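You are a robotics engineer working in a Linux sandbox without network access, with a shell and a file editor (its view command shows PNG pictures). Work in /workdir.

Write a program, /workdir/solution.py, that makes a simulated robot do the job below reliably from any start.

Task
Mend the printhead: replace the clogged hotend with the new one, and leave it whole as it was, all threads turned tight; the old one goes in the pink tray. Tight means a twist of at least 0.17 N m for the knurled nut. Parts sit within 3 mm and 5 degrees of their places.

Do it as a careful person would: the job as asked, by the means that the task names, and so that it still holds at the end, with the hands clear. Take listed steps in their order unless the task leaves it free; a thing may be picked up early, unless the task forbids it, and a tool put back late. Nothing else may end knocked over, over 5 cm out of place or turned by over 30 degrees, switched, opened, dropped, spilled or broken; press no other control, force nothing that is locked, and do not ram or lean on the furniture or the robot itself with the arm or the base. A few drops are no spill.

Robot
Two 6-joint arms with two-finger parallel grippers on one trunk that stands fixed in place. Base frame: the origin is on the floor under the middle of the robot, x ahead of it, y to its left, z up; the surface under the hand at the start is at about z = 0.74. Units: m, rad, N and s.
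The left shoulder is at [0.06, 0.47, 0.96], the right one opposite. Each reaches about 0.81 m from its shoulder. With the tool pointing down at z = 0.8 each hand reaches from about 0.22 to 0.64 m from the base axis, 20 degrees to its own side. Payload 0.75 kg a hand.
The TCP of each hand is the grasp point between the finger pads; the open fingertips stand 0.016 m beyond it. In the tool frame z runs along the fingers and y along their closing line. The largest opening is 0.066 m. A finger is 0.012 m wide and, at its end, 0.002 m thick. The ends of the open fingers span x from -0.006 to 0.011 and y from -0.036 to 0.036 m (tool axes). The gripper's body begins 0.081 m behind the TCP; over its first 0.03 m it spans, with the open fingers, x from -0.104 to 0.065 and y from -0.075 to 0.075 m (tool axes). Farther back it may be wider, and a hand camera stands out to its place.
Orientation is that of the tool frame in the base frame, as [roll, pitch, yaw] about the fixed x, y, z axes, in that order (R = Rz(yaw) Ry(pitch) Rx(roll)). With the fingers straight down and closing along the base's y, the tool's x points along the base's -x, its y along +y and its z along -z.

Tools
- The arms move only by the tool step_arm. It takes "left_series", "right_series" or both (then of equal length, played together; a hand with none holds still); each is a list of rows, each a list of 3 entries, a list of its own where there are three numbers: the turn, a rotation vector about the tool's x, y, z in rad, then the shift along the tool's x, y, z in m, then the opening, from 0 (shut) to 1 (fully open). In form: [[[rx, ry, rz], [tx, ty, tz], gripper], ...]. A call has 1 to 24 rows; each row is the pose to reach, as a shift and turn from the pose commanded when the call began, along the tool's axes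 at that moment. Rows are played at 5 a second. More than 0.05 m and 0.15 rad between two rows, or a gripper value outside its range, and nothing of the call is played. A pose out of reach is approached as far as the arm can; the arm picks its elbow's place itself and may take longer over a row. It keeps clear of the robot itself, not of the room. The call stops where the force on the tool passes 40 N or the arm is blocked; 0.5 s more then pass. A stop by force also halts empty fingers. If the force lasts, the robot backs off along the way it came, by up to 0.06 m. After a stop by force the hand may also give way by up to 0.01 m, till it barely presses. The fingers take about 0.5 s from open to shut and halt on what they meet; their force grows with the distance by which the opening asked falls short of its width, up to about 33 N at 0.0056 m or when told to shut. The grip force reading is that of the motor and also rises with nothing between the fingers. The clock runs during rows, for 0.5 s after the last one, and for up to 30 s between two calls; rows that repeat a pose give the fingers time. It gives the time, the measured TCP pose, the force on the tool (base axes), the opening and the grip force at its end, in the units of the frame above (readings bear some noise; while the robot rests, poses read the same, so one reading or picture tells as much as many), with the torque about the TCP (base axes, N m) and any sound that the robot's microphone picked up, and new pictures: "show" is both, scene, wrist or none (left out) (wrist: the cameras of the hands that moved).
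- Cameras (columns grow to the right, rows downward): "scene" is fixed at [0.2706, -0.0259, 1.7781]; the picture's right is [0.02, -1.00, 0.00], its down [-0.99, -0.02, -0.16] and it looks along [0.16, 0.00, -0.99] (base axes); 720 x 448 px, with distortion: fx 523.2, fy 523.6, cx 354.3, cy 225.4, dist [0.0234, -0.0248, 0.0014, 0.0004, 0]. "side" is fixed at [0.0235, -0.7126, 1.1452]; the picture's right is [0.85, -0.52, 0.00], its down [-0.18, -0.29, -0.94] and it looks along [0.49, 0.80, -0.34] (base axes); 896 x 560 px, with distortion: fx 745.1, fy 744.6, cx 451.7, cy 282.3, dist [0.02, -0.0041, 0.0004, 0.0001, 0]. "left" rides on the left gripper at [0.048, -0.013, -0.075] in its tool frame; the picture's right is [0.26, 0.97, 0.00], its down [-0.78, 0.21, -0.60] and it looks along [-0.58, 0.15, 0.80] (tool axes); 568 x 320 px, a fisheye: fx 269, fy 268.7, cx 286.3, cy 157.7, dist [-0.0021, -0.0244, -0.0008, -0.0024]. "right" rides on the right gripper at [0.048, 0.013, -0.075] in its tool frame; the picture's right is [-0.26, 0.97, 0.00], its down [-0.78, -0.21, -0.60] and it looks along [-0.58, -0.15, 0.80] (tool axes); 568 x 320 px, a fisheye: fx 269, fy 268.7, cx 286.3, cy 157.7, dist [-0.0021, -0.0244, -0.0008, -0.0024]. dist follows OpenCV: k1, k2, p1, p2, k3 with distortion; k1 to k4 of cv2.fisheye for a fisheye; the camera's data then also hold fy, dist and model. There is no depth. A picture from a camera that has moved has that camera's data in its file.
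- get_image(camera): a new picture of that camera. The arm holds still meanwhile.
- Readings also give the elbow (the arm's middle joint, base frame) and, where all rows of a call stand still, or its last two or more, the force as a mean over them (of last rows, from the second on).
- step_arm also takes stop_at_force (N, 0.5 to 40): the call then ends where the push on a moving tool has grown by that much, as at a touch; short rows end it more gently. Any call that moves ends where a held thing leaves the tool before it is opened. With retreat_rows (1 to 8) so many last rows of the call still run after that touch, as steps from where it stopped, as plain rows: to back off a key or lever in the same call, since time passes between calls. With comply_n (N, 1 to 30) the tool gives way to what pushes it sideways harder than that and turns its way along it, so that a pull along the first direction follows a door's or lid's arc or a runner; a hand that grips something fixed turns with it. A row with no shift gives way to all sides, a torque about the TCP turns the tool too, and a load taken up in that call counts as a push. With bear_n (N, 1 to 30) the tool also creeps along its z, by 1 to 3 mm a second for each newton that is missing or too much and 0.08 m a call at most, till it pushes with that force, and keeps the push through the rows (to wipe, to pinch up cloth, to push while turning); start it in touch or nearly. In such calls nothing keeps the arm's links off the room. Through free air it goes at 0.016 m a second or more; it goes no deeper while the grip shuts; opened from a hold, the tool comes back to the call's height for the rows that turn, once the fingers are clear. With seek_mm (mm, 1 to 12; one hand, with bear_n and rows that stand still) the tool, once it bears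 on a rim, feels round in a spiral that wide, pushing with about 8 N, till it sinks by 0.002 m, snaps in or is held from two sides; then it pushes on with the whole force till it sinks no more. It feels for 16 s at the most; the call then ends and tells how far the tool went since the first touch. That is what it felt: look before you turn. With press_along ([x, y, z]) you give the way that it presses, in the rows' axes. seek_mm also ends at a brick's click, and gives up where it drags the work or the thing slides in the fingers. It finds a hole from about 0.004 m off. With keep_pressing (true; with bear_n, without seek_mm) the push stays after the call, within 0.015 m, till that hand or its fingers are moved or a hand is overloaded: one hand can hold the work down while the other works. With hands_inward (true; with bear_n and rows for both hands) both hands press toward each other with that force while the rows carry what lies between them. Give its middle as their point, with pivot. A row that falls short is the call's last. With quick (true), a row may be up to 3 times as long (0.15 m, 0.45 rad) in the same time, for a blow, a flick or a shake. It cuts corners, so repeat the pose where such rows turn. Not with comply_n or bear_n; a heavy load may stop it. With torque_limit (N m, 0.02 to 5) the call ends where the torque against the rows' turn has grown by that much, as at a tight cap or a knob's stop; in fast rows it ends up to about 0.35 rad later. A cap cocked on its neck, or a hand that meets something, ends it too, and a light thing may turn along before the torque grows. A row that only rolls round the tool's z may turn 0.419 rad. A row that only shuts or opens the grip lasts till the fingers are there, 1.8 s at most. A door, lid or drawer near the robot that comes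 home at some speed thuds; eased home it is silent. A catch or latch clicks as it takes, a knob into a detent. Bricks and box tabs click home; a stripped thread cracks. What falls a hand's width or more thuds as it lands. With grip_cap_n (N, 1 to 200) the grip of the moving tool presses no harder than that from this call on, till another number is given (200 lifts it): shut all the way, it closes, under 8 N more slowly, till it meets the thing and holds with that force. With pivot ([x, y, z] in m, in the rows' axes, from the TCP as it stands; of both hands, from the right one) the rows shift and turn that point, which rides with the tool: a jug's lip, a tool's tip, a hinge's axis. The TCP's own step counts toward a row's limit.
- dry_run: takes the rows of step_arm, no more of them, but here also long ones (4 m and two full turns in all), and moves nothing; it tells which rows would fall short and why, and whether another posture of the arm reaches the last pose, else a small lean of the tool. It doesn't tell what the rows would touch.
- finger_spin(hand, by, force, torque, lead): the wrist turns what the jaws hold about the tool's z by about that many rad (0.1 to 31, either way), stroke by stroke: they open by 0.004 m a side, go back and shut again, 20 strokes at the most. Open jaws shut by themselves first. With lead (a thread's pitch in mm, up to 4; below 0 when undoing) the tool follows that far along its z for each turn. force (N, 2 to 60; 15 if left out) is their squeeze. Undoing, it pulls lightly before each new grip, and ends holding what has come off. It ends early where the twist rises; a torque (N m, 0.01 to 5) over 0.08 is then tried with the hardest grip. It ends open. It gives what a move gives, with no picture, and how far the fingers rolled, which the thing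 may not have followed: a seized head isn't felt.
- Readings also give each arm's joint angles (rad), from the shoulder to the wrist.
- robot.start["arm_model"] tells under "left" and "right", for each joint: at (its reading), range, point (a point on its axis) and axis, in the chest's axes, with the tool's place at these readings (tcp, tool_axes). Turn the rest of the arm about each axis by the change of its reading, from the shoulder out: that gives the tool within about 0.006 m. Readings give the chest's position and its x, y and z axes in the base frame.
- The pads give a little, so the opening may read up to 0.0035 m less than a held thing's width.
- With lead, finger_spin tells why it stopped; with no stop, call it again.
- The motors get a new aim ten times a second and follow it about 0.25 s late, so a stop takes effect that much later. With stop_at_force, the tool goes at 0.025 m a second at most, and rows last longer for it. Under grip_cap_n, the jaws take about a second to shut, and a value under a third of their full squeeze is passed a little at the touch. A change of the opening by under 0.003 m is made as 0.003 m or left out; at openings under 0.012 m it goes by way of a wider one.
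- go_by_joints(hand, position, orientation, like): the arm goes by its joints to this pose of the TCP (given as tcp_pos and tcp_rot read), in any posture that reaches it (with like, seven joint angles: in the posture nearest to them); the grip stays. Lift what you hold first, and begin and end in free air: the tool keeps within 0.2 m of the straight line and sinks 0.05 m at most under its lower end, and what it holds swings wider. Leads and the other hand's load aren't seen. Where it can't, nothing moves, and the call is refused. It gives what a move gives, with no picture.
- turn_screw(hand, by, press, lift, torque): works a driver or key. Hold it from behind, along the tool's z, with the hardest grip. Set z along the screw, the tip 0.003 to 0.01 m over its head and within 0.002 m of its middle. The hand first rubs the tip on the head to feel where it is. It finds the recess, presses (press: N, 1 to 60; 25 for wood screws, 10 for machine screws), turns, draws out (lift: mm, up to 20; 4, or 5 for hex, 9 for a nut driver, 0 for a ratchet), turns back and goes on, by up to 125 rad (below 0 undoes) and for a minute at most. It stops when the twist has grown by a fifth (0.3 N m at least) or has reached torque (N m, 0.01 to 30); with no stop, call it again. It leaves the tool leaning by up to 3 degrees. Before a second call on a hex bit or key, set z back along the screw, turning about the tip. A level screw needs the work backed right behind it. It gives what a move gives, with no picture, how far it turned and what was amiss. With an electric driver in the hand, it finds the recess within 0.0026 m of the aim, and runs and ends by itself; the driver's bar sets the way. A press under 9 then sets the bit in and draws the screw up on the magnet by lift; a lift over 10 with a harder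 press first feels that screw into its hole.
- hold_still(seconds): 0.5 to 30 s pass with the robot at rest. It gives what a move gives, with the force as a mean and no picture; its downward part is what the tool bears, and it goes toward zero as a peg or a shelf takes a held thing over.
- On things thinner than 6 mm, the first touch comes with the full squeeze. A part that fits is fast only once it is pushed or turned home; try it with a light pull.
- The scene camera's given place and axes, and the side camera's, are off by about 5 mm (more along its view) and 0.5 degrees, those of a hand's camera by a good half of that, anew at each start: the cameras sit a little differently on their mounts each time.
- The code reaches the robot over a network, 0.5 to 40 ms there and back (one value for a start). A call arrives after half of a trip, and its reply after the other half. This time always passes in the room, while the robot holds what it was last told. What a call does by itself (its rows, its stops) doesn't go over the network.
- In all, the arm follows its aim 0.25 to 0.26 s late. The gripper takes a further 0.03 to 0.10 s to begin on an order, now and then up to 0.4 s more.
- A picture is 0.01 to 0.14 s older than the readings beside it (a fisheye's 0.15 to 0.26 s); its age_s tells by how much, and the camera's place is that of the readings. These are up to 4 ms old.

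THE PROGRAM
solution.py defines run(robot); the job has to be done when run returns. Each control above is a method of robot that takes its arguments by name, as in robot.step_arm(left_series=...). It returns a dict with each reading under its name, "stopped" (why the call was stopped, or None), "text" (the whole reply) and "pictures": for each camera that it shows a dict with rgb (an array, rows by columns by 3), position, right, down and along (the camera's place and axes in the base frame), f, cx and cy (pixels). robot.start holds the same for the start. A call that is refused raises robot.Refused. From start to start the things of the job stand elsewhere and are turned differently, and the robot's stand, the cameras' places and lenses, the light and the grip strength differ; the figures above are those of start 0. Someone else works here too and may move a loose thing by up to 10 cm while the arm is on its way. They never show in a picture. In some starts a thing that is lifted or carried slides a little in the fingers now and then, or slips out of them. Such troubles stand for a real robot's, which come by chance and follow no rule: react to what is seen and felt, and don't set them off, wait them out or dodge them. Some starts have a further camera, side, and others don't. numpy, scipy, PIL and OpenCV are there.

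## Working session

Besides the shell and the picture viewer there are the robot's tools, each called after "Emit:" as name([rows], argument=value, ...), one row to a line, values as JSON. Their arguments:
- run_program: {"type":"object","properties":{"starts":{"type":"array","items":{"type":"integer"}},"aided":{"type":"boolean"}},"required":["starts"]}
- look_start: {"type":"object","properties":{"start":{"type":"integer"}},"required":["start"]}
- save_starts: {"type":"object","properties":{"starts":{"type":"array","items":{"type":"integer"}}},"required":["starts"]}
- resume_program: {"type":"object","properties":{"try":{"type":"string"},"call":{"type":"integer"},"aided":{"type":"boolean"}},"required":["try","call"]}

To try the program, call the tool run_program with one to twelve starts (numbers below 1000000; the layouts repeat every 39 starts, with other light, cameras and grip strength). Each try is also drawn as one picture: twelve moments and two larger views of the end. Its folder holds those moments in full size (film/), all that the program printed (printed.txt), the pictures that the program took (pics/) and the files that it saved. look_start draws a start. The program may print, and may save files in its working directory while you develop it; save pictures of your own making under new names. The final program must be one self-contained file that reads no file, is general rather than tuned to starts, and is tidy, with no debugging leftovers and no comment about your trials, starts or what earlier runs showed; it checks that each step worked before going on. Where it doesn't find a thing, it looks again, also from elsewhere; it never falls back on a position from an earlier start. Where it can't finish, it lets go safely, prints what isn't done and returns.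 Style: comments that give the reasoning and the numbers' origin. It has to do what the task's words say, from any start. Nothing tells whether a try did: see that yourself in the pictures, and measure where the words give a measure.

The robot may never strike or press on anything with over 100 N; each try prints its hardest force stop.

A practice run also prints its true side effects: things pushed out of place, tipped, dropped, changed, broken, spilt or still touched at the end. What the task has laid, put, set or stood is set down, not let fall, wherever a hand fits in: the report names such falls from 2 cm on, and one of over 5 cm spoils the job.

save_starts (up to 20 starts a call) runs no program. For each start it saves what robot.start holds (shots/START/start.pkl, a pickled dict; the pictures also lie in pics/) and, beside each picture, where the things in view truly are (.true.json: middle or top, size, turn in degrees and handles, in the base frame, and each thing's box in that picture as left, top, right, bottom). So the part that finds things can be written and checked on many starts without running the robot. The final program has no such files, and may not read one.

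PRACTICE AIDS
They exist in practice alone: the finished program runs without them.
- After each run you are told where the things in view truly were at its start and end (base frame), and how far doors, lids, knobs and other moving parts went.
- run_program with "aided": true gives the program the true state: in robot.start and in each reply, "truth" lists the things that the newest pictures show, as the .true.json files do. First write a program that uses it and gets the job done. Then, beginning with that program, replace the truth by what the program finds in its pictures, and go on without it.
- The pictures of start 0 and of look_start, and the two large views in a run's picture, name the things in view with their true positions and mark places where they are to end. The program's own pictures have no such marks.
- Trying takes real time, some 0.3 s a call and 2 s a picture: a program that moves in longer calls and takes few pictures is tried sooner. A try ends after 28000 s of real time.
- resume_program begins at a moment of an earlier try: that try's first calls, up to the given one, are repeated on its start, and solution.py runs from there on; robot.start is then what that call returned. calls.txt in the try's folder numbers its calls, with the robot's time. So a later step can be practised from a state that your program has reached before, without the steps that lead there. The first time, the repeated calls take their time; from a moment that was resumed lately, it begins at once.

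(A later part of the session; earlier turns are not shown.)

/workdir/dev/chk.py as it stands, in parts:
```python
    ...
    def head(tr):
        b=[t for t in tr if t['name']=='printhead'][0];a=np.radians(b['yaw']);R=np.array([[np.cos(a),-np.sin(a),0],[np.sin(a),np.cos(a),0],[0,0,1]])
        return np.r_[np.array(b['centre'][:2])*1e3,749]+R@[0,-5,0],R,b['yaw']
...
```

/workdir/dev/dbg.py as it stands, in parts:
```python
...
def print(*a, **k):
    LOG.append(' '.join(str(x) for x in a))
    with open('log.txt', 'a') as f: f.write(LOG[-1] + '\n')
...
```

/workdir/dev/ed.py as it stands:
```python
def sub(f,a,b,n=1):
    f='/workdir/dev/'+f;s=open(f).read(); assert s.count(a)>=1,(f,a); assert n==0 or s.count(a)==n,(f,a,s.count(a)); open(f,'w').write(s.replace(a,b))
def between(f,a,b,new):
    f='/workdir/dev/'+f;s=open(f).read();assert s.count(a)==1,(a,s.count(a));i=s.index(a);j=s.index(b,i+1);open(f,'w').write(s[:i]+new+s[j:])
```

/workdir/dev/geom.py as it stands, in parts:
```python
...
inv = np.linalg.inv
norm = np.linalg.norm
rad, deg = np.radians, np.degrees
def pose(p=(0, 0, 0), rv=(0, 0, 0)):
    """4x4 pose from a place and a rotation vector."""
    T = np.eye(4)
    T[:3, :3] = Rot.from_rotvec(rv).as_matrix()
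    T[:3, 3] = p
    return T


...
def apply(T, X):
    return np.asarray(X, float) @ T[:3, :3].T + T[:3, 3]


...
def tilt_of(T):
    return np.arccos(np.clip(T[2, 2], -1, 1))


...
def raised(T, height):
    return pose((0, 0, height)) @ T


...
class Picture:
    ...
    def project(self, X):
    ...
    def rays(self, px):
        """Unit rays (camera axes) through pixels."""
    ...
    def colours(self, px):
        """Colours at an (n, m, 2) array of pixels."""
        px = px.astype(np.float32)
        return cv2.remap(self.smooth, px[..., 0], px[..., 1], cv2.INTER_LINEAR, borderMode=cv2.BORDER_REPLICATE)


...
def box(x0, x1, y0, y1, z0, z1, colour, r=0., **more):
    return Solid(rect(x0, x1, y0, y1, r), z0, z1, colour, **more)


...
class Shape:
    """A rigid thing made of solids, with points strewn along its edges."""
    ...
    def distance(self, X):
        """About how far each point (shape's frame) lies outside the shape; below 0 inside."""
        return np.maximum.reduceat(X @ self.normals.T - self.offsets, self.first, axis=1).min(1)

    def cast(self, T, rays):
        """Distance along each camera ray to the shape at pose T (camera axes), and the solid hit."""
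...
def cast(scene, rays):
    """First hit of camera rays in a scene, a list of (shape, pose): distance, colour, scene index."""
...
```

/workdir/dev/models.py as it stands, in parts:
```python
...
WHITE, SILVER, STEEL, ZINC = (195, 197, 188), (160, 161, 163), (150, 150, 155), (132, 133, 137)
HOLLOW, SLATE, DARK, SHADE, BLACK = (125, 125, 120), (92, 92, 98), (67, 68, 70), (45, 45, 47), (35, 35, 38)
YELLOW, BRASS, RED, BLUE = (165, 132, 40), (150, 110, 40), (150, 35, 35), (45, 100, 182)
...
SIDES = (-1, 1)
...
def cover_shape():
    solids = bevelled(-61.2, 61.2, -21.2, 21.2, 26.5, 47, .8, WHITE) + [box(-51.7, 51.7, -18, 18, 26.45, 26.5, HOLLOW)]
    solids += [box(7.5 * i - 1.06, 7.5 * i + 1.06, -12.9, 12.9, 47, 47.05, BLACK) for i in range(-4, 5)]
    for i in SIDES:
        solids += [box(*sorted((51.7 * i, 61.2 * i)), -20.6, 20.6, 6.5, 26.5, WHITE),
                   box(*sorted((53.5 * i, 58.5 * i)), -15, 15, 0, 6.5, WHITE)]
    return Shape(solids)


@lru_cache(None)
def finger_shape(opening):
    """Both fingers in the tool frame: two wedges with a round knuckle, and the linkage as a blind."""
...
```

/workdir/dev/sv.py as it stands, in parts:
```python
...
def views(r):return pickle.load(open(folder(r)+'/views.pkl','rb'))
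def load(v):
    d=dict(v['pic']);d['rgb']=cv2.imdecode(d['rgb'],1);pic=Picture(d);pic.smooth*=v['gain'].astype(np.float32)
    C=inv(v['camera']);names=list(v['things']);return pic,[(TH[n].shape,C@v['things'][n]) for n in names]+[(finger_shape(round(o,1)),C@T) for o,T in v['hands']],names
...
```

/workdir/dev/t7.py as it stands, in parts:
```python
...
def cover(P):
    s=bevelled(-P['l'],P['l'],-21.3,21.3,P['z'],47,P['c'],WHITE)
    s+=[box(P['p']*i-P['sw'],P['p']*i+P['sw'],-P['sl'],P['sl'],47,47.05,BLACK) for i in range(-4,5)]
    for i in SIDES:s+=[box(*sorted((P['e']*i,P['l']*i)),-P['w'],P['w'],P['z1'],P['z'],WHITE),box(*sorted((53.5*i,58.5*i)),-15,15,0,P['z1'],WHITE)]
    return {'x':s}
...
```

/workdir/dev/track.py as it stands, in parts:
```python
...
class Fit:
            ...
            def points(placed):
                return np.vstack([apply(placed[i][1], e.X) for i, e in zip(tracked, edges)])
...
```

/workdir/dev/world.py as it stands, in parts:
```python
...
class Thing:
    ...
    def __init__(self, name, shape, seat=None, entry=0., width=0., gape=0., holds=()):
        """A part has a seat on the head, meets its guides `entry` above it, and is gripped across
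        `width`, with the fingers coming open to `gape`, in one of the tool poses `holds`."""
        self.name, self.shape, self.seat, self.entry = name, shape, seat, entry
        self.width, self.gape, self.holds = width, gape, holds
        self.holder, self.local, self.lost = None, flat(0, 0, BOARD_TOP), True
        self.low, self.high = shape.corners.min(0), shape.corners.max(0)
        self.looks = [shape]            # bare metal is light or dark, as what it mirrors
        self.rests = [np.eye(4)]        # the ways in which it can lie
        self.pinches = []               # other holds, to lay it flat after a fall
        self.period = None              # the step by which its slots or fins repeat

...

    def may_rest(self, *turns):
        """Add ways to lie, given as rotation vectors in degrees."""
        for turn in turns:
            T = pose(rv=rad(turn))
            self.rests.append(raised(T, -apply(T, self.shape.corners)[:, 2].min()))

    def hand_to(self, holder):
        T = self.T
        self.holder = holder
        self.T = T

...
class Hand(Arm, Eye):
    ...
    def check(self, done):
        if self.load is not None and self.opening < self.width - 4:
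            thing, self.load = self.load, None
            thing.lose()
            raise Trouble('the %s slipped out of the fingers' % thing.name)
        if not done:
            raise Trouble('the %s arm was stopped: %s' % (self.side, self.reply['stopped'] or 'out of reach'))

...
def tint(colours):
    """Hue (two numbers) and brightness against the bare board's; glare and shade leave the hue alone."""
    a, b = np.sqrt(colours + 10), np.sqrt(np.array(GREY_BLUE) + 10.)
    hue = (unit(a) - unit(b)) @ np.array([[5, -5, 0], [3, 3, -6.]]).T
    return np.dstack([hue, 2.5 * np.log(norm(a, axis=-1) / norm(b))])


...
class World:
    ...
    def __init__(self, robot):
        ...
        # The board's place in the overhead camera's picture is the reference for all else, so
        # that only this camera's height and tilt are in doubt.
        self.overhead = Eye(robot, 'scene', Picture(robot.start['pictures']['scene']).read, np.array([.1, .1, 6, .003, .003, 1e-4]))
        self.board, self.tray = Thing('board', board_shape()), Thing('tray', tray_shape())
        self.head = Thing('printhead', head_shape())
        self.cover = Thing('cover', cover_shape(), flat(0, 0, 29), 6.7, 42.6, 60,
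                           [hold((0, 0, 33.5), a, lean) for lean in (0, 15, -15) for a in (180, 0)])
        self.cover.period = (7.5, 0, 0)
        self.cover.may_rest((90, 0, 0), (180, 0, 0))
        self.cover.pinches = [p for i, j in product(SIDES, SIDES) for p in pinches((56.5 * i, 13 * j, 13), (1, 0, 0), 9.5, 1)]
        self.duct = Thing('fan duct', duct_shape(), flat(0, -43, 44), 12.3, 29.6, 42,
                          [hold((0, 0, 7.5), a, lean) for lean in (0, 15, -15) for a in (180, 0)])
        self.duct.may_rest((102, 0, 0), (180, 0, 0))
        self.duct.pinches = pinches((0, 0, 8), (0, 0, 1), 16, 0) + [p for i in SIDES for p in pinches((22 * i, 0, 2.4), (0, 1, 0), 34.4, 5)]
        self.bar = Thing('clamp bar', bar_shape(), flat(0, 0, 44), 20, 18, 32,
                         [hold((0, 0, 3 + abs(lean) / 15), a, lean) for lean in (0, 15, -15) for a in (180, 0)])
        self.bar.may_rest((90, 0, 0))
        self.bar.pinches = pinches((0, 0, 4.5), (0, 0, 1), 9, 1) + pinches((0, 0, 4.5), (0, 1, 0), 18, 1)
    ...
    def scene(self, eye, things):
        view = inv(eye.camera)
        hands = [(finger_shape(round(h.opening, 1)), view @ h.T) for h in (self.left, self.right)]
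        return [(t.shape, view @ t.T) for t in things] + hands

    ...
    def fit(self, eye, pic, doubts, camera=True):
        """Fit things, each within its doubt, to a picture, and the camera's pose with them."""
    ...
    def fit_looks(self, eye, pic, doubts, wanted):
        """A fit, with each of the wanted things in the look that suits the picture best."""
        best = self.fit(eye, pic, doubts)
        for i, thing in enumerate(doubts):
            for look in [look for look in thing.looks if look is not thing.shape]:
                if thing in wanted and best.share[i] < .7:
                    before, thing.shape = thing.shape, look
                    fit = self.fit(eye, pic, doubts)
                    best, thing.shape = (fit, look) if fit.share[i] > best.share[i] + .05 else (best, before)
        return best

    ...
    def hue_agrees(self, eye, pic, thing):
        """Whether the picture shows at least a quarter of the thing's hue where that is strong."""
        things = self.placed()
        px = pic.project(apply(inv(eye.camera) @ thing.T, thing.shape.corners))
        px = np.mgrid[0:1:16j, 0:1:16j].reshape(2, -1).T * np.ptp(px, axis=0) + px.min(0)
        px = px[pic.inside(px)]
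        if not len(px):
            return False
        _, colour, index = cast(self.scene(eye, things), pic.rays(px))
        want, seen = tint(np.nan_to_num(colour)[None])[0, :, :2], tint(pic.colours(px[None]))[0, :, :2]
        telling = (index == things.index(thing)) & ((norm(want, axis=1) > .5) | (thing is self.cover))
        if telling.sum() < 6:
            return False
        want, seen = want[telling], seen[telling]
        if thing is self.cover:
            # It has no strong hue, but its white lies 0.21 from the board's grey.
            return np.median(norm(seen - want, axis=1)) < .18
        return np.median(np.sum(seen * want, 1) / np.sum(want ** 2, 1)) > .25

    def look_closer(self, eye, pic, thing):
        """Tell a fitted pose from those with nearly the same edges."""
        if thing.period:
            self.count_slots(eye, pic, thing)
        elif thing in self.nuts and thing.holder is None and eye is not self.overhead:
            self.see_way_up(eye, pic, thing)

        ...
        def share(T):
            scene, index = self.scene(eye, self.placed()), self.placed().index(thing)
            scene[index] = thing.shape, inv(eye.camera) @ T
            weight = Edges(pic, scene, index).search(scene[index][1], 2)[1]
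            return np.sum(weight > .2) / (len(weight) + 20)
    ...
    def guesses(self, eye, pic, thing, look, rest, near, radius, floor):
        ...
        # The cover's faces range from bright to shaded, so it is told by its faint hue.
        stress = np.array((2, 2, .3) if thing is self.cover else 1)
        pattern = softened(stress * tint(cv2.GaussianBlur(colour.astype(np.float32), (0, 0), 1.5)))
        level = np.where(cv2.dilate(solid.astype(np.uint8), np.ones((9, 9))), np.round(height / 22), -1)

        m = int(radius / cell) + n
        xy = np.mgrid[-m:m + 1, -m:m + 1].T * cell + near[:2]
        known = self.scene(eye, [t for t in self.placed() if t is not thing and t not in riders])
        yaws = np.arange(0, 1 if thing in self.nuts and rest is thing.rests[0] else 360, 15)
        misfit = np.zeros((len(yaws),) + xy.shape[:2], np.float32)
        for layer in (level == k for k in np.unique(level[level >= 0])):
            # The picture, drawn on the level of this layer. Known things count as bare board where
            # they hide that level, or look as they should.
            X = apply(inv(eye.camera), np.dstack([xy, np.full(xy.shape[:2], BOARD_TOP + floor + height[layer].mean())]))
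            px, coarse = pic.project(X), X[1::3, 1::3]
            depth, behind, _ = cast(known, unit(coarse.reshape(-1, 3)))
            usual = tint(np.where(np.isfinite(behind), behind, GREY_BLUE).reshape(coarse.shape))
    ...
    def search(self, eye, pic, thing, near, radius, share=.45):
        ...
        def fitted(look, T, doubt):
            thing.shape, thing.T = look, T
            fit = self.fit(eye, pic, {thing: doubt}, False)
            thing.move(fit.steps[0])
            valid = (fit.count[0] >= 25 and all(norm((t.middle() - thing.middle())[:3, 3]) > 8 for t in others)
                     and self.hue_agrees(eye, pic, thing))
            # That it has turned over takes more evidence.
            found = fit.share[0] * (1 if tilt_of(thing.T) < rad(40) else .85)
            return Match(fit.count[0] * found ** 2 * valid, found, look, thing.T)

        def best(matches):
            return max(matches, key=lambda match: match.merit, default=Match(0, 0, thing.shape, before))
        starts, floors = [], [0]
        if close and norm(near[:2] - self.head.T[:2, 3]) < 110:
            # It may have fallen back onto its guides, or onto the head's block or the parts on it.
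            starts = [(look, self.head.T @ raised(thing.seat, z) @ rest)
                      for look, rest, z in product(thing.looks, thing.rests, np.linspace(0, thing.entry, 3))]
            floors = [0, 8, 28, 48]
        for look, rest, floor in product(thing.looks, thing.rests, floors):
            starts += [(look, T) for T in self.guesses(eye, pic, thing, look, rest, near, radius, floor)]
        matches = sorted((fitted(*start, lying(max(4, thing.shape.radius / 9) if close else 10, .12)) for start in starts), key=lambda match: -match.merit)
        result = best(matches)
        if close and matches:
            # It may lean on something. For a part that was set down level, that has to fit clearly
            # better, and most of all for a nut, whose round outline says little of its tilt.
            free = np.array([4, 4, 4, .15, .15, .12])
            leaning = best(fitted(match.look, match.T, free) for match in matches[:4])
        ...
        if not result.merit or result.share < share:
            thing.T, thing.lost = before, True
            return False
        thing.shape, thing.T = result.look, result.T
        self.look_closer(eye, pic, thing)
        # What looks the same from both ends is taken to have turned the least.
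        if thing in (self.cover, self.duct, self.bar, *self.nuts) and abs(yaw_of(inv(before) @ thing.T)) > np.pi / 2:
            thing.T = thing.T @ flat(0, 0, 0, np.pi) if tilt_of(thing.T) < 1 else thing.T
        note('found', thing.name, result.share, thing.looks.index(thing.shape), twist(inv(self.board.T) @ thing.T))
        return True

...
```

```bash
cd /workdir; cat > /tmp/e1.py <<'EOF'
exec(open('/workdir/dev/ed.py').read())
W='/workdir/dev/world.py';J='/workdir/dev/job.py'
sub(W,'''        _, colour, index = cast(self.scene(eye, things), pic.rays(px))
        want, seen = tint(np.nan_to_num(colour)[None])[0, :, :2], tint(pic.colours(px[None]))[0, :, :2]
        telling = (index == things.index(thing)) & ((norm(want, axis=1) > .5) | (thing is self.cover))
''','''        _, colour, index = cast(self.scene(eye, things), pic.rays(px))
        want, seen = tint(np.nan_to_num(colour)[None])[0, :, :2], tint(pic.colours(px[None]))[0, :, :2]
        telling = norm(want, axis=1) > .5
        if thing is self.cover:
            # Over the board's label, white is no sign of it.
            telling = (cast(self.scene(eye, [self.board]), pic.rays(px))[1] != WHITE).any(1)
        telling &= index == things.index(thing)
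''')
sub(W,'''            # That it has turned over takes more evidence.
            found = fit.share[0] * (1 if tilt_of(thing.T) < rad(40) else .85)
''','''            # That it has turned over takes more evidence, and a pose that cuts into the head is likely
            # to have borrowed the head's edges.
            cuts = close and self.head.shape.distance(apply(inv(self.head.T) @ thing.T, thing.shape.points[::5])).min() < -7
            found = fit.share[0] * (1 if tilt_of(thing.T) < rad(40) else .85) * (.8 if cuts else 1)
''')
EOF
cat dev/ed.py; python3 /tmp/e1.py; grep -n 'def distance' -A12 dev/geom.py; cat dev/t11.py; cat /tmp/sh.py; cat dev/par
```

```text
def sub(f,a,b,n=1):
    f='/workdir/dev/'+f;s=open(f).read(); assert s.count(a)>=1,(f,a); assert n==0 or s.count(a)==n,(f,a,s.count(a)); open(f,'w').write(s.replace(a,b))
def between(f,a,b,new):
    f='/workdir/dev/'+f;s=open(f).read();assert s.count(a)==1,(a,s.count(a));i=s.index(a);j=s.index(b,i+1);open(f,'w').write(s[:i]+new+s[j:])
192:    def distance(self, X):
193-        """About how far each point (shape's frame) lies outside the shape; below 0 inside."""
194-        return np.maximum.reduceat(X @ self.normals.T - self.offsets, self.first, axis=1).min(1)
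195-
196-    def cast(self, T, rays):
197-        """Distance along each camera ray to the shape at pose T (camera axes), and the solid hit."""
198-        origin = inv(T)[:3, 3]
199-        rays = rays @ T[:3, :3]
200-        dist, which = np.full(len(rays), np.inf), np.zeros(len(rays), int)
201-        to = self.centre - origin
202-        near = np.flatnonzero(to @ to - (rays @ to) ** 2 < self.radius ** 2)
203-        gap = (self.offsets - self.normals @ origin).astype(np.float32)[:, None]
204-        for i in range(0, len(near), 1000):
# search for a thing in recorded views, compared with the truth
import sys;args=sys.argv[1:]
exec(open('/workdir/dev/lib.py').read())
k=np.array([1,1,1,57.3,57.3,57.3]);np.set_printoptions(precision=0)
note=lambda *a:None
TN={'cover':'head cover','left nut':'knurled nut','right nut':'knurled nut'};ims=[]
for r,n,name in eval(args[0])[int(args[1])::2]:
    v=min(views(r),key=lambda v:abs(v['n']-n));eye,pic=restore(v,False);th=TH[name]
    tr=[t for t in v['truth'] if t['name']==TN.get(name,name)];tr=max(tr,key=lambda t:t['tilt']);c=np.array(tr['centre'])*1e3
    if name not in v['things']:th.T=flat(*c[:2],749)
    th.lose();t=time.time();ok=W.search(eye,pic,th,c+(20,-20,0),150 if eye is not W.overhead else 400,.45 if eye is not W.overhead else .25)
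    f=W.fit(eye,pic,{th:lying(1,.01)},False) if ok else None
    print(r,v['n'],v['eye'],name,ok,'off',th.middle()[:3,3]-c,'tilt %.0f/%d'%(deg(tilt_of(th.T)),tr['tilt']),f and '%.2f/%d'%(f.share[0],f.count[0]),'%.0fs'%(time.time()-t))
    sc=W.scene(eye,W.placed());im=draw(pic,sc,1,[W.placed().index(th)] if ok else []);cv2.putText(im,str(v['n']),(2,14),0,.5,(0,255,255),1);ims.append(cv2.resize(im,(568,320)))
pickle.dump(ims,open('/tmp/im%s.pkl'%args[1],'wb'))
exec(open('/workdir/dev/lib.py').read())
a,b=[pickle.load(open('/tmp/im%d.pkl'%i,'rb')) for i in (0,1)];sheet([x for p in zip(a,b+[b[0]*0]) for x in p][:len(a)+len(b)],3)
#!/bin/sh
# run a test script on both halves: par script "first arg" [more]
s=$1; a=$2; shift; shift
(OMP_NUM_THREADS=1 OPENBLAS_NUM_THREADS=1 python3 /workdir/dev/$s "$a" 0 "$@" > /tmp/a.txt 2>&1 & OMP_NUM_THREADS=1 OPENBLAS_NUM_THREADS=1 python3 /workdir/dev/$s "$a" 1 "$@" > /tmp/b.txt 2>&1; wait); cat /tmp/a.txt /tmp/b.txtTraceback (most recent call last):
  File "/tmp/e1.py", line 3, in <module>
    sub(W,'''        _, colour, index = cast(self.scene(eye, things), pic.rays(px))
    ~~~^^^^^^^^^^^^^^^^^^^^^^^^^^^^^^^^^^^^^^^^^^^^^^^^^^^^^^^^^^^^^^^^^^^^^^^^^^^^
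            want, seen = tint(np.nan_to_num(colour)[None])[0, :, :2], tint(pic.colours(px[None]))[0, :, :2]
            ^^^^^^^^^^^^^^^^^^^^^^^^^^^^^^^^^^^^^^^^^^^^^^^^^^^^^^^^^^^^^^^^^^^^^^^^^^^^^^^^^^^^^^^^^^^^^^^
    ...<7 lines>...
            telling &= index == things.index(thing)
            ^^^^^^^^^^^^^^^^^^^^^^^^^^^^^^^^^^^^^^^
    ''')
    ^^^^
  File "<string>", line 2, in sub
FileNotFoundError: [Errno 2] No such file or directory: '/workdir/dev//workdir/dev/world.py'
```

```bash
cd /workdir; sed -i "s#W='/workdir/dev/world.py';J='/workdir/dev/job.py'#W='world.py';J='job.py'#; s/min() < -7/min() < -6/" /tmp/e1.py; python3 /tmp/e1.py; grep -h 'found cover' runs/039_start500/log.txt | head -5; grep -h 'found cover' runs/039_start502/log.txt | head -4;  grep -h 'found cover' runs/039_start505/log.txt | head -3; dev/par t11.py "[((39,500),49,'cover'),((39,500),65,'cover'),((39,502),49,'cover'),((39,502),63,'cover'),((39,505),49,'cover'),((39,505),64,'cover'),((39,504),95,'cover'),((39,504),47,'cover'),((39,503),52,'cover')]"; python3 /tmp/sh.py
```

```text
  50 found cover 0.63 0 [-121.9  158.1   47.   167.3   66.5   -0. ]
  65 found cover 0.53 0 [ 46.1  64.3  29.2  59.3 -82.9 -82.9]
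  73 found cover 0.62 0 [-121.6  158.2   47.1  167.2   66.6    0. ]
  89 found cover 0.53 0 [ 49.6  71.3  28.7  58.4 -83.3 -82.6]
  93 found cover 0.51 0 [ 15.5 -29.2  29.2  90.    0.8   0.8]
  51 found cover 0.65 0 [-155.9  159.3   47.   173.5   48.1    0. ]
  63 found cover 0.46 0 [ 42.3  72.1  25.5  65.4 -81.5 -80.8]
  67 found cover 0.45 0 [-56.8  79.3  29.6  91.    1.6   0.7]
  70 found cover 0.53 0 [-13.7  16.4   0.   -0.   -0.   89.2]
  50 found cover 0.79 0 [-103.9  139.7   -0.    -0.    -0.    24.9]
  64 found cover 0.50 0 [ 20.2  79.9  96.9   3.6 174.6  34.8]
  74 found cover 0.53 0 [-106.6  152.    54.8   44.7 -171.4   12.6]
(39, 500) 48 left cover False off [0. 0. 1.] tilt 0/172 None 9s
(39, 502) 49 left cover True off [-7.  9.  1.] tilt 180/178 0.54/290 9s
(39, 505) 48 left cover False off [ 0.  0. -0.] tilt 0/169 None 9s
(39, 504) 95 left cover False off [-317. -185.   12.] tilt 170/180 None 8s
(39, 503) 52 left cover False off [ 1. 12.  2.] tilt 122/117 None 7s
(39, 500) 65 left cover False off [ -89. -142.    6.] tilt 90/172 None 9s
(39, 502) 63 left cover False off [ -93. -169.    1.] tilt 93/178 None 8s
(39, 505) 64 left cover False off [ -61. -131.   51.] tilt 157/169 None 12s
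(39, 504) 47 left cover False off [0. 0. 9.] tilt 0/180 None 9s
```

View /workdir/v/a.png

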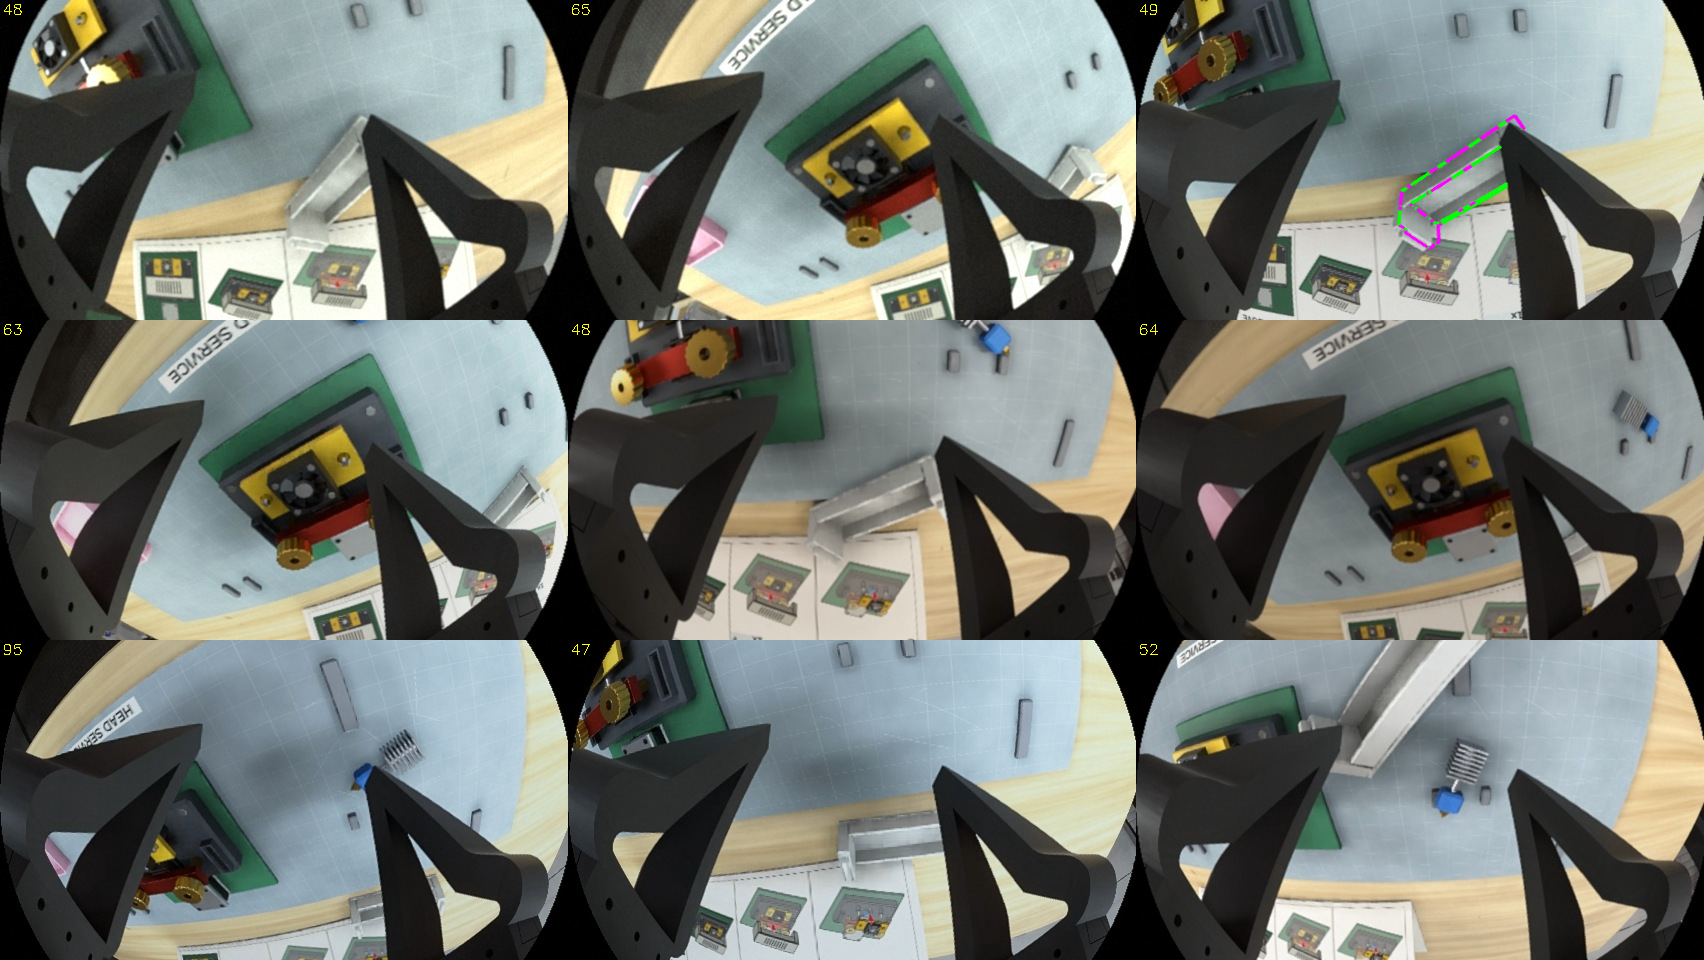

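```bash
cd /workdir; cat dev/lib.py; python3 - <<'EOF'
import sys;sys.argv=['x']
exec(open('/workdir/dev/lib.py').read())
V=views((39,503));print([(v['n'],v['eye'][0]) for v in V if 45<v['n']<104])
ims=[]
for n in (52,55,78,81,83,98):
    v=min(V,key=lambda v:abs(v['n']-n));pic,scene,names=load(v)
    i=names.index('cover') if 'cover' in names else None
    px=pic.project(apply(scene[i][1],scene[i][0].corners));c=px.mean(0)
    x0=int(np.clip(c[0]-140,0,568-280));y0=int(np.clip(c[1]-100,0,320-200))
    im=cv2.imdecode(v['pic']['rgb'],1)[y0:y0+200,x0:x0+280,::-1];im=cv2.resize(im,None,fx=2.2,fy=2.2,interpolation=cv2.INTER_CUBIC);im=np.ascontiguousarray(im);cv2.putText(im,str(v['n']),(2,14),0,.5,(0,255,255),1);ims.append(im)
cv2.imwrite('/workdir/v/a.png',np.vstack([np.hstack(ims[:3]),np.hstack(ims[3:])]))
EOF
```

```text
import sys;sys.argv[0]='x'
exec(open('/workdir/dev/sv.py').read())
def restore(v,before=True):
    eye={'left':W.left,'right':W.right,'scene':W.overhead}[v['eye']]
    for t in W.things:t.holder=None;t.lost=True
    src=v['before' if before else 'things']
    for n,T in src.items():TH[n].local=T;TH[n].lost=False
    for h,(o,T) in zip((W.left,W.right),v['hands']):h.opening=o;h.read=T.copy();h.causes=h.causes*0
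    eye.mount=v['mount'];eye.read=v['cam0' if before else 'camera']@inv(eye.mount);eye.causes=eye.causes*0
    for n,h in v['holders'].items():
        if h and TH[n].local is not None:TH[n].hand_to({'left':W.left,'right':W.right,'printhead':W.head}[h])
    pic=load(v)[0];return eye,pic
def zoom(run,n,name,size=300,draw_=True):
    v=min(views(run),key=lambda v:abs(v['n']-n));pic,scene,names=load(v);i=names.index(name)
    px=pic.project(apply(scene[i][1],scene[i][0].corners));c=(px.min(0)+px.max(0))/2;r=min(int(np.ptp(px,axis=0).max()/2*1.15),159)
    x,y=int(np.clip(c[0]-r,0,568-2*r)),int(np.clip(c[1]-r,0,320-2*r))
    return cv2.resize(draw(pic,scene,size/2/r,[i] if draw_ else [],(x,y,x+2*r,y+2*r)),(size,size))
[(50, 'l'), (52, 'l'), (55, 'l'), (58, 'l'), (60, 'l'), (64, 'l'), (67, 'l'), (69, 'l'), (72, 'l'), (76, 'l'), (78, 'l'), (81, 'l'), (83, 'l'), (87, 'l'), (91, 'l'), (98, 'l'), (102, 'l')]
```

View /workdir/v/a.png

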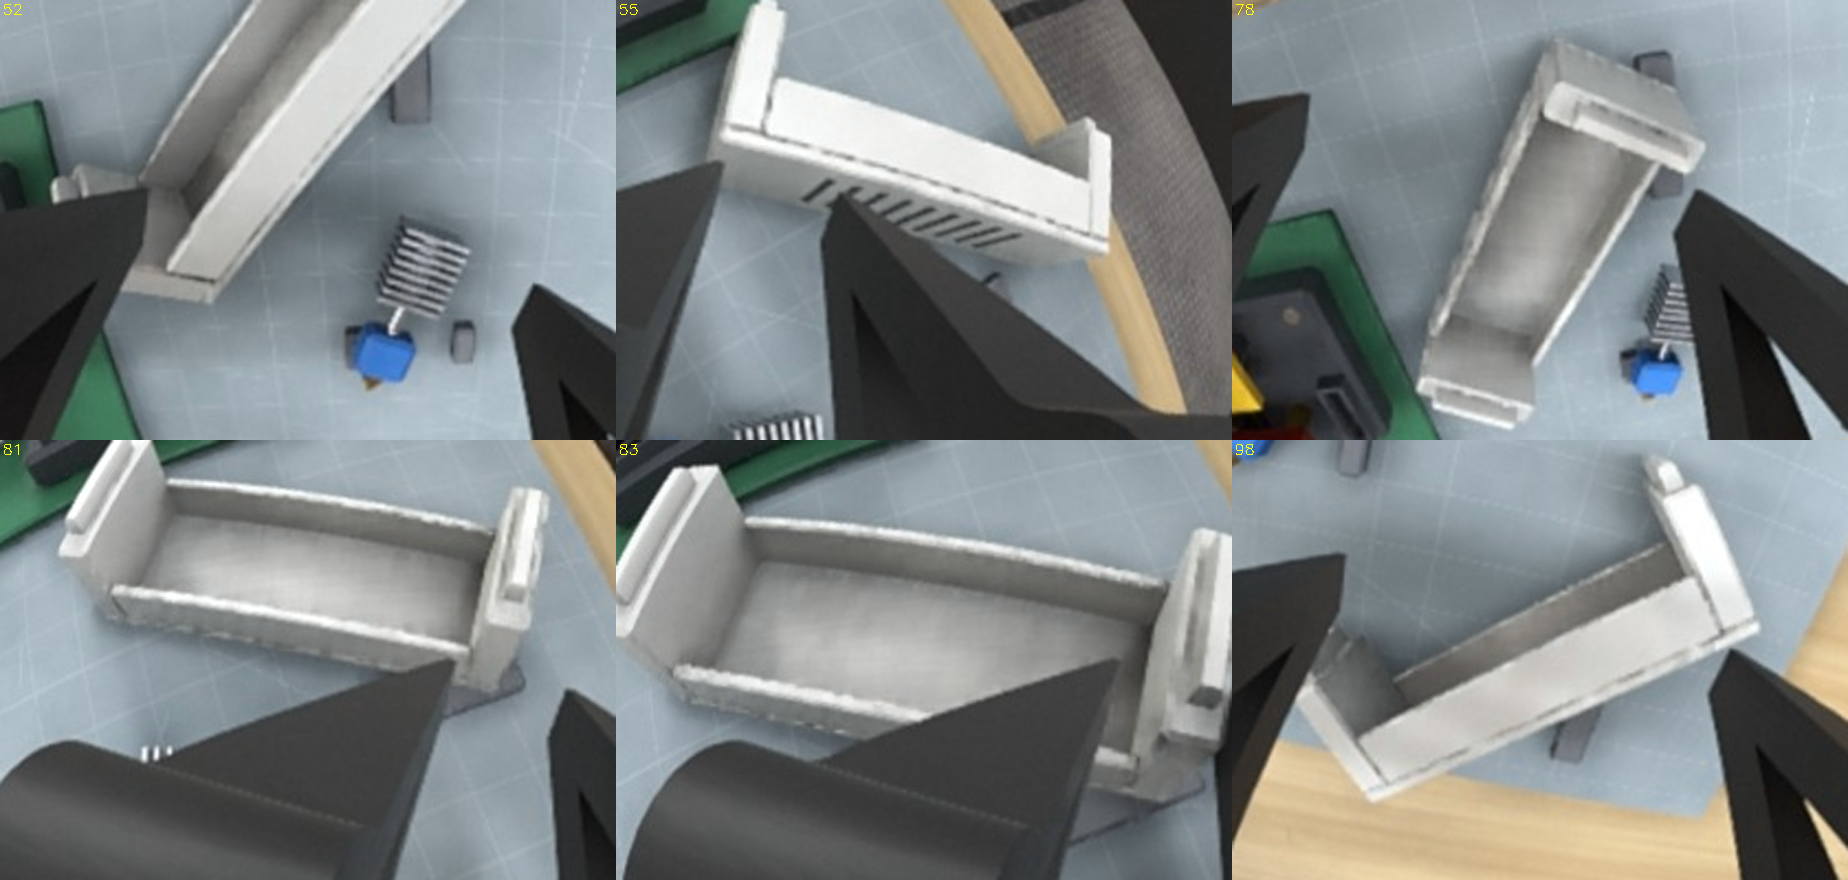

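```bash
cd /workdir; cat dev/track.py; sed -n 120,191p dev/geom.py
```

```text
class Edges:
    """The edge points of one thing of a scene that the picture should show, and how they look."""

    def __init__(self, pic, scene, index, most=900):
        shape, T = scene[index]
        self.pic, self.shape = pic, shape
        X = apply(T, shape.points)
        front = np.einsum('nfk,nk->nf', shape.faces @ T[:3, :3].T, X) < 0
        px = pic.project(X)
        # Only outlines count: one face seen, the other turned away; or the rim of a thin marking.
        k = np.flatnonzero((front[:, 0] != front[:, 1]) | (front.all(1) & (np.sum(shape.faces[:, 0] * shape.faces[:, 1], 1) < .5)))
        k = k[pic.inside(px[k]) & (X[k, 2] > 5)]
        if len(k) > 3 * most:
            k = k[np.linspace(0, len(k) - 1, 3 * most).astype(int)]
        k = k[cast(scene, unit(X[k]))[0] > norm(X[k], axis=1) - .8]
        along = unit(pic.project(X[k] + .2 * shape.tangents[k] @ T[:3, :3].T) - px[k])
        across = np.c_[-along[:, 1], along[:, 0]]
        _, a, ia = cast(scene, pic.rays(px[k] - 1.5 * across))
        _, b, ib = cast(scene, pic.rays(px[k] + 1.5 * across))
        own = shape.colours[shape.owner[k]]
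        ok = (norm(np.nan_to_num(b - a), axis=1) > 28) & ((ia == index) & (a == own).all(1) | (ib == index) & (b == own).all(1))
        self.k, self.across, self.before, self.after = k[ok], across[ok], a[ok], b[ok]
        self.X = shape.points[self.k]

    def search(self, T, reach):
        """Look across each edge for its step in colour; gives the pixels found and their weights."""
        px = self.pic.project(apply(T, self.X))
        if not len(px):
            return px, np.zeros(0)
        steps = np.arange(-reach - 2.5, reach + 2.6, .5)
        along = np.c_[self.across[:, 1], -self.across[:, 0]]
        line = px[:, None] + steps[None, :, None] * self.across[:, None]
        seen = np.sqrt(sum(self.pic.colours(line + s * along[:, None]) for s in (-1, 0, 1)) / 3 + 10)
        want = np.sqrt(self.after + 10) - np.sqrt(self.before + 10)
        step = seen[:, 4:] - seen[:, :-4]
        score = np.einsum('nsc,nc->ns', step, unit(want))
        # Both sides have to be of about the right hue, however bright the light on them is.
        hue = unit(seen)
        wrong = (norm(hue[:, :-8] - unit(np.sqrt(self.before + 10))[:, None], axis=2)
                 + norm(hue[:, 8:] - unit(np.sqrt(self.after + 10))[:, None], axis=2))
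        mid = score[:, 2:-2]
        peak = (mid >= score[:, 1:-3]) & (mid > score[:, 3:-1])
        offset = steps[4:-4]
        merit = np.minimum(mid, .5 * norm(want, axis=1)[:, None]) * peak * np.exp(-(wrong / .17) ** 2 / 2)
        best = (merit * np.exp(-(offset / (.8 * reach + 1)) ** 2 / 2)).argmax(1)
        rows = np.arange(len(best))
        a, b, c = (score[rows, best + i] for i in (1, 2, 3))
        shift = offset[best] + .5 * np.clip((a - c) / (2 * np.minimum(a + c - 2 * b, -1e-6)), -.5, .5)
        weight = np.clip((merit[rows, best] - .2) / .6, 0, 1)
        # Among fins or slots, the next one looks the same: such an edge says little till the reach is short.
        rival = (merit * (np.abs(offset - shift[:, None]) > 2)).max(1) > .7 * merit[rows, best]
        return px + shift[:, None] * self.across, weight * np.where(rival, .25, 1)


class Fit:
    """Moves the things of a scene until the edges of the tracked ones lie on the picture's.

    A motion is (the indices that it moves, its frame in the camera's axes, its covariance); they are
    applied in their order. Holds each motion's size (`steps`), the covariance left of the last one, and
    for each tracked thing how many of its edge points were found, and which share of them that is.
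    """

    def __init__(self, pic, scene, tracked, motions):
        """`tracked` maps scene indices to the pixels by which each may be off at first."""
        cov = block_diag(*[m[2] for m in motions])
        x, now, drift = np.zeros(len(cov)), scene, np.inf
        for longest in [r for r in (18, 12, 8) if r < max(tracked.values())] + [5, 3, 2, 2]:
            if drift > 1.5:
                edges, drawn = [Edges(pic, now, i) for i in tracked], now
                sizes = [len(e.X) for e in edges]
                owner = np.repeat(list(tracked), sizes)
                across = np.vstack([e.across for e in edges])

            def points(placed):
                return np.vstack([apply(placed[i][1], e.X) for i, e in zip(tracked, edges)])
            reach = np.minimum(longest, np.maximum(np.round(list(tracked.values())), 5))
            found, weight = map(np.concatenate, zip(*[e.search(now[i][1], r) for i, e, r in zip(tracked, edges, reach)]))
            for scale in np.maximum(np.outer((.6, .35, .2), np.repeat(reach, sizes)), .6):
                X = points(now)
                px = pic.project(X)
                slope = np.stack([np.sum((pic.project(X + .05 * e) - px) * across, 1) for e in np.eye(3)], 1) / .05
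                J = np.hstack([np.hstack([slope @ F[:3, :3], np.cross(X - F[:3, 3], slope) @ F[:3, :3]])
                               * np.isin(owner, members)[:, None] for members, F, _ in motions])
                miss = np.sum((found - px) * across, 1)
                # Neighbouring points share their errors, so each counts as if it were off by 1.5 px.
                w = weight / (1 + (miss / scale) ** 2) ** 2 / np.maximum(1.5, scale) ** 2
                blend = inv(np.eye(len(x)) + cov @ J.T @ (J * w[:, None]))
                x = x + blend @ (cov @ J.T @ (w * miss) - x)
                now = list(scene)
                for (members, F, _), step in zip(motions, x.reshape(-1, 6)):
                    for i in members:
                        now[i] = (now[i][0], F @ untwist(step) @ inv(F) @ now[i][1])
            drift = np.percentile(np.r_[0, norm(pic.project(points(now)) - pic.project(points(drawn)), axis=1)], 90)
        good = (weight > .2) & (np.abs(miss) < 1.2)
        self.scene, self.steps, self.cov = now, x.reshape(-1, 6), (blend @ cov)[-6:, -6:]
        self.count = np.array([np.sum(good & (owner == i)) for i in tracked])
        self.share = self.count / np.maximum(sizes, 1)
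        self.whole = good.sum() / (len(good) + 20)
        self.merit = self.share @ np.minimum(self.count, 200)
    def colours(self, px):
        """Colours at an (n, m, 2) array of pixels."""
        px = px.astype(np.float32)
        return cv2.remap(self.smooth, px[..., 0], px[..., 1], cv2.INTER_LINEAR, borderMode=cv2.BORDER_REPLICATE)


class Solid:
    """A convex prism: a polygon (counter-clockwise) drawn out from z0 to z1, then placed."""

    def __init__(self, polygon, z0, z1, colour, place=None, top=None, edges=True):
        low = np.c_[polygon, np.full(len(polygon), z0)]
        high = np.c_[polygon if top is None else top, np.full(len(low), z1)]
        if place is not None:
            low, high = apply(place, low), apply(place, high)
        low1, high1 = np.roll(low, -1, 0), np.roll(high, -1, 0)
        side = unit(np.cross(low1 - low, high - low))
        up = np.tile((np.eye(4) if place is None else place)[:3, 2], (len(low), 1))
        self.normals = np.vstack([side, up[:1], -up[:1]])
        self.offsets = np.sum(self.normals * np.vstack([low, high[:1], low[:1]]), 1)
        self.colour = colour
        self.corners = np.vstack([low, high])
        # An edge: its ends and the normals of the two faces that meet in it.
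        self.edges = np.stack([np.vstack([low, high, low]), np.vstack([low1, high1, high]),
                               np.vstack([side, side, side]), np.vstack([-up, up, np.roll(side, 1, 0)])], 1)
        if not edges:
            self.edges = self.edges[:0]


def rect(x0, x1, y0, y1, r=0.):
    if not r:
        return np.array([(x0, y0), (x1, y0), (x1, y1), (x0, y1)], float)
    centres = [(x1 - r, y1 - r), (x0 + r, y1 - r), (x0 + r, y0 + r), (x1 - r, y0 + r)]
    return np.array([(x + r * np.cos(a), y + r * np.sin(a))
                     for i, (x, y) in enumerate(centres) for a in rad(90 * i + np.array([0, 30, 60, 90]))])


def ring(x, y, r, n=12):
    a = (np.arange(n) + .5) * 2 * np.pi / n
    return np.c_[x + r * np.cos(a), y + r * np.sin(a)] if n > 16 else np.c_[
        x + r * (1 + 3.3 / n ** 2) * np.cos(a), y + r * (1 + 3.3 / n ** 2) * np.sin(a)]


def box(x0, x1, y0, y1, z0, z1, colour, r=0., **more):
    return Solid(rect(x0, x1, y0, y1, r), z0, z1, colour, **more)


def rod(x, y, r, z0, z1, colour, n=12, **more):
    return Solid(ring(x, y, r, n), z0, z1, colour, **more)


class Shape:
    """A rigid thing made of solids, with points strewn along its edges."""

    def __init__(self, solids, spacing=1.5, counts=None):
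        self.solids = solids
        self.normals = np.vstack([s.normals for s in solids]).astype(np.float32)
        self.offsets = np.concatenate([s.offsets for s in solids]).astype(np.float32)
        self.first = np.cumsum([0] + [len(s.offsets) for s in solids])[:-1]
        self.colours = np.array([s.colour for s in solids], float)
        self.corners = np.vstack([s.corners for s in solids])
        self.centre = (self.corners.max(0) + self.corners.min(0)) / 2
        self.radius = norm(self.corners - self.centre, axis=1).max()
        edges = np.vstack([s.edges for s in solids])
        length = norm(edges[:, 1] - edges[:, 0], axis=1)
        self.counts = np.round(length / spacing + .2).astype(int) if counts is None else counts
        share = np.concatenate([(np.arange(n) + .5) / max(n, 1) for n in self.counts] + [[]])
        self.owner = np.repeat(np.repeat(np.arange(len(solids)), [len(s.edges) for s in solids]), self.counts)
        edges = np.repeat(edges, self.counts, 0)
        self.points = edges[:, 0] + share[:, None] * (edges[:, 1] - edges[:, 0])
        self.tangents = unit(edges[:, 1] - edges[:, 0])
        self.faces = edges[:, 2:]
```

```bash
cd /workdir; for d in runs/03[2-8]_*; do grep -H -A40 'slipped' $d/log.txt | grep 'slipped\|found \|DROP' | sed "s#runs/##; s#/log.txt[-:]# #" | awk '/slipped/{s=$0;n=0;next} n<1{print substr(s,1,60) " -> " substr($0,index($0,"found"),70); n++}'; done | sed 's/ slipped out of the fingers//; s/ slipped.*->/ ->/' | cut -c1-130; grep -h DROP runs/03[2-8]_*/log.txt | grep -v DROPS | grep cover
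```

```text
035_start399   198 !! the right nut -> found right nut 0.83 0 [37.   0.9 58.5 -0.  -0.   0.3]
037_start447   141 !! the left nut -> found left nut 0.86 0 [-153.4   39.3    0.    -0.    -0.    87.7]
038_start457   62 !! the fan duct -> found fan duct 0.88 0 [ -60.8 -118.7    0.    -0.     0.    -0.2]
038_start457   267 !! the right nut -> found right nut 0.60 2 [ 4.1 17.  28.  -0.  -0.  88.3]
038_start458   157 !! the left nut -> found left nut 0.89 2 [-104.9  -29.6    0.     0.     0.    84.8]
038_start458   292 !! the clogged hotend -> found clogged hotend 0.80 0 [ -4.1 -37.4  42.8  20.6  85.7 -26.2]
038_start461   283 !! the right nut -> found right nut 0.98 0 [  14.8 -100.9    0.     0.    -0.   -88.9]
038_start461   492 !! the left nut -> found left nut 0.95 0 [-52.8  -6.8  38.1  21.5 -21.1 -84.4]
038_start462   161 !! the left nut -> found left nut 0.96 1 [-119.9  -39.    -0.     0.    -0.   -80.6]
038_start462   285 !! the clamp bar -> found clamp bar 0.90 0 [-228.2   30.5   15.2   26.2 -116.9 -108.3]
038_start463   763 !! the fan duct -> found fan duct 0.94 0 [-70.9 -51.4  22.6  11.8 -34.  -11.1]
038_start463   803 !! the cover  -> found cover 0.38 0 [-16.6 198.2   0.   -0.    0.  -16.1]
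038_start464   382 !! the left nut -> found left nut 0.81 0 [-34.9  -2.2  64.    0.    0.    0.6]
038_start464   562 !! the right nut -> found right nut 0.80 0 [-65.1  57.8   8.   -0.    0.  -88.7]
038_start465   44 !! the cover  -> found cover 0.81 0 [-56.7  57.    0.   -0.   -0.  -17.6]
038_start465   333 !! the clogged hotend -> found clogged hotend 0.80 0 [101.3 -82.   -0.   -0.    0.  -28.6]
038_start470   61 !! the fan duct -> found fan duct 0.83 0 [-180.8  -59.1   26.1    0.3  -48.4   -0.7]
038_start470   279 !! the right nut -> found right nut 0.85 1 [29.2  0.7 58.5 -0.  -0.   2.5]
038_start470   390 !! the clogged hotend -> found clogged hotend 0.84 0 [124.8 -85.4   0.    0.   -0.  -23.7]
038_start471   284 !! the clamp bar -> found clamp bar 0.75 0 [  1.7 -22.1  45.7  12.7   3.4   1.3]
038_start471   376 !! the clogged hotend -> found clogged hotend 0.69 0 [ 269.9 -112.9   15.6  -71.5   64.8   74.4
038_start472   313 !! the clogged hotend -> found clogged hotend 0.83 0 [  98.2  -60.9   10.9 -126.8    1.1  126.8
038_start473   160 !! the left nut -> found left nut 0.75 1 [-29.1 -11.6  61.8 -51.3   1.2   3.2]
038_start474   61 !! the fan duct -> found fan duct 0.88 0 [ -49.7 -102.4    0.     0.    -0.     0.4]
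038_start474   290 !! the clamp bar -> found clamp bar 0.89 0 [-54.3 -27.9  30.   13.1  -5.3   7.3]
DROP 801 cover [-127.9   54.1   78.2]
DROP 42 cover [-31.   12.3  81.9]
```

```bash
cd /workdir; cat > /tmp/e2.py <<'EOF'
exec(open('/workdir/dev/ed.py').read())
W='world.py';M='models.py'
sub(M," + [box(-51.7, 51.7, -18, 18, 26.45, 26.5, HOLLOW)]","")
sub(M,'''@lru_cache(None)
def finger_shape''','''def fallen_cover_shape(axis, end):
    """The cover's hollow shows once it has fallen over. Only the faces at this end of this axis lie in the light then."""
    walls = [(-61.2, 61.2, -21.2, 21.2, 44, 47)]
    for i in SIDES:
        walls += [(-51.7, 51.7, *sorted((18.4 * i, 21 * i)), 26.5, 44), (*sorted((51.7 * i, 61.2 * i)), -20.6, 20.6, 6.5, 44),
                  (*sorted((53.5 * i, 58.5 * i)), -15, 15, 0, 6.5)]
    solids = [box(*wall, DULL) for wall in walls]
    for n, wall in enumerate(walls):
        face = np.reshape(wall, (3, 2)).copy()
        face[axis] = face[axis, end] + (-.05, .05)
        # The floor of the hollow and its lower wall are in the shade.
        solids.append(box(*face.ravel(), WHITE if (n if axis == 2 else face[1, 0] > 0) else HOLLOW))
    return Shape(solids)


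@lru_cache(None)
def finger_shape''')
sub(M,"HOLLOW, SLATE, DARK, SHADE, BLACK = (125, 125, 120),","DULL, HOLLOW = (142, 143, 137), (105, 105, 100)\nSLATE, DARK, SHADE, BLACK =")
sub(W,"self.rests = [np.eye(4)]        # the ways in which it can lie","self.rests = [(np.eye(4), self.looks)]      # the ways in which it can lie, and how it may look then")
between(W,"    def may_rest(","    def hand_to(",'''    def may_rest(self, *turns, look=None):
        """Add ways to lie, given as rotation vectors in degrees."""
        for turn in turns:
            T = pose(rv=rad(turn))
            self.rests.append((raised(T, -apply(T, self.shape.corners)[:, 2].min()), [look] if look else self.looks))

''')
sub(W,"        self.cover.may_rest((90, 0, 0), (180, 0, 0))\n","        self.cover.may_rest((90, 0, 0), look=fallen_cover_shape(1, 1))\n        self.cover.may_rest((180, 0, 0), look=fallen_cover_shape(2, 0))\n")
sub(W,"if thing in wanted and best.share[i] < .7:","if thing in wanted and best.share[i] < .7 and len(thing.looks) > 1:")
sub(W,"rest is thing.rests[0] else","rest is thing.rests[0][0] else")
sub(W,"        starts, floors = [], [0]\n","        guises = [(look, rest) for rest, looks in thing.rests for look in looks]\n        starts, floors = [], [0]\n")
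sub(W,'''            starts = [(look, self.head.T @ raised(thing.seat, z) @ rest)
                      for look, rest, z in product(thing.looks, thing.rests, np.linspace(0, thing.entry, 3))]
''','''            starts = [(look, self.head.T @ raised(thing.seat, z) @ rest) for (look, rest), z in product(guises, np.linspace(0, thing.entry, 3))]
''')
sub(W,"for look, rest, floor in product(thing.looks, thing.rests, floors):","for (look, rest), floor in product(guises, floors):")
sub(W,"result.share, thing.looks.index(thing.shape), twist","result.share, [g[0] for g in guises].index(thing.shape), twist")
sub(W,"        if thing.period:\n","        if thing.period and thing.shape in thing.looks:\n")
EOF
python3 /tmp/e2.py; dev/par t11.py "[((39,500),49,'cover'),((39,500),65,'cover'),((39,502),49,'cover'),((39,502),63,'cover'),((39,505),49,'cover'),((39,505),64,'cover'),((39,504),95,'cover'),((39,504),47,'cover'),((39,503),52,'cover'),((39,503),78,'cover'),((39,503),98,'cover'),((39,500),154,'cover'),((39,501),120,'cover'),((39,505),324,'cover'),((39,502),911,'cover')]"; python3 /tmp/sh.py
```

```text
(39, 500) 48 left cover True off [-10.   8.   6.] tilt 170/172 0.64/450 10s
(39, 502) 49 left cover True off [-7.  3.  3.] tilt 177/178 0.73/626 10s
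(39, 505) 48 left cover True off [-25.   4.  13.] tilt 167/169 0.55/524 11s
(39, 504) 95 left cover False off [-317. -185.   12.] tilt 170/180 None 10s
(39, 503) 52 left cover True off [11. 17.  3.] tilt 166/117 0.64/358 9s
(39, 503) 98 left cover True off [3. 5. 0.] tilt 78/81 0.90/570 9s
(39, 501) 120 left cover True off [-2. -8.  2.] tilt 75/78 0.75/438 46s
(39, 502) 911 left cover False off [ 15. -10.   6.] tilt 173/90 None 10s
(39, 500) 65 left cover False off [ -89. -143.    6.] tilt 90/172 None 10s
(39, 502) 63 left cover False off [ -93. -169.    1.] tilt 93/178 None 9s
(39, 505) 64 left cover False off [ -61. -131.   51.] tilt 157/169 None 16s
(39, 504) 47 left cover False off [0. 0. 9.] tilt 0/180 None 10s
(39, 503) 78 left cover True off [1. 3. 1.] tilt 177/176 0.73/827 11s
(39, 500) 154 left cover True off [-0.  2.  0.] tilt 90/90 0.57/446 9s
(39, 505) 324 left cover True off [-3.  3.  0.] tilt 90/90 0.90/243 8s
```

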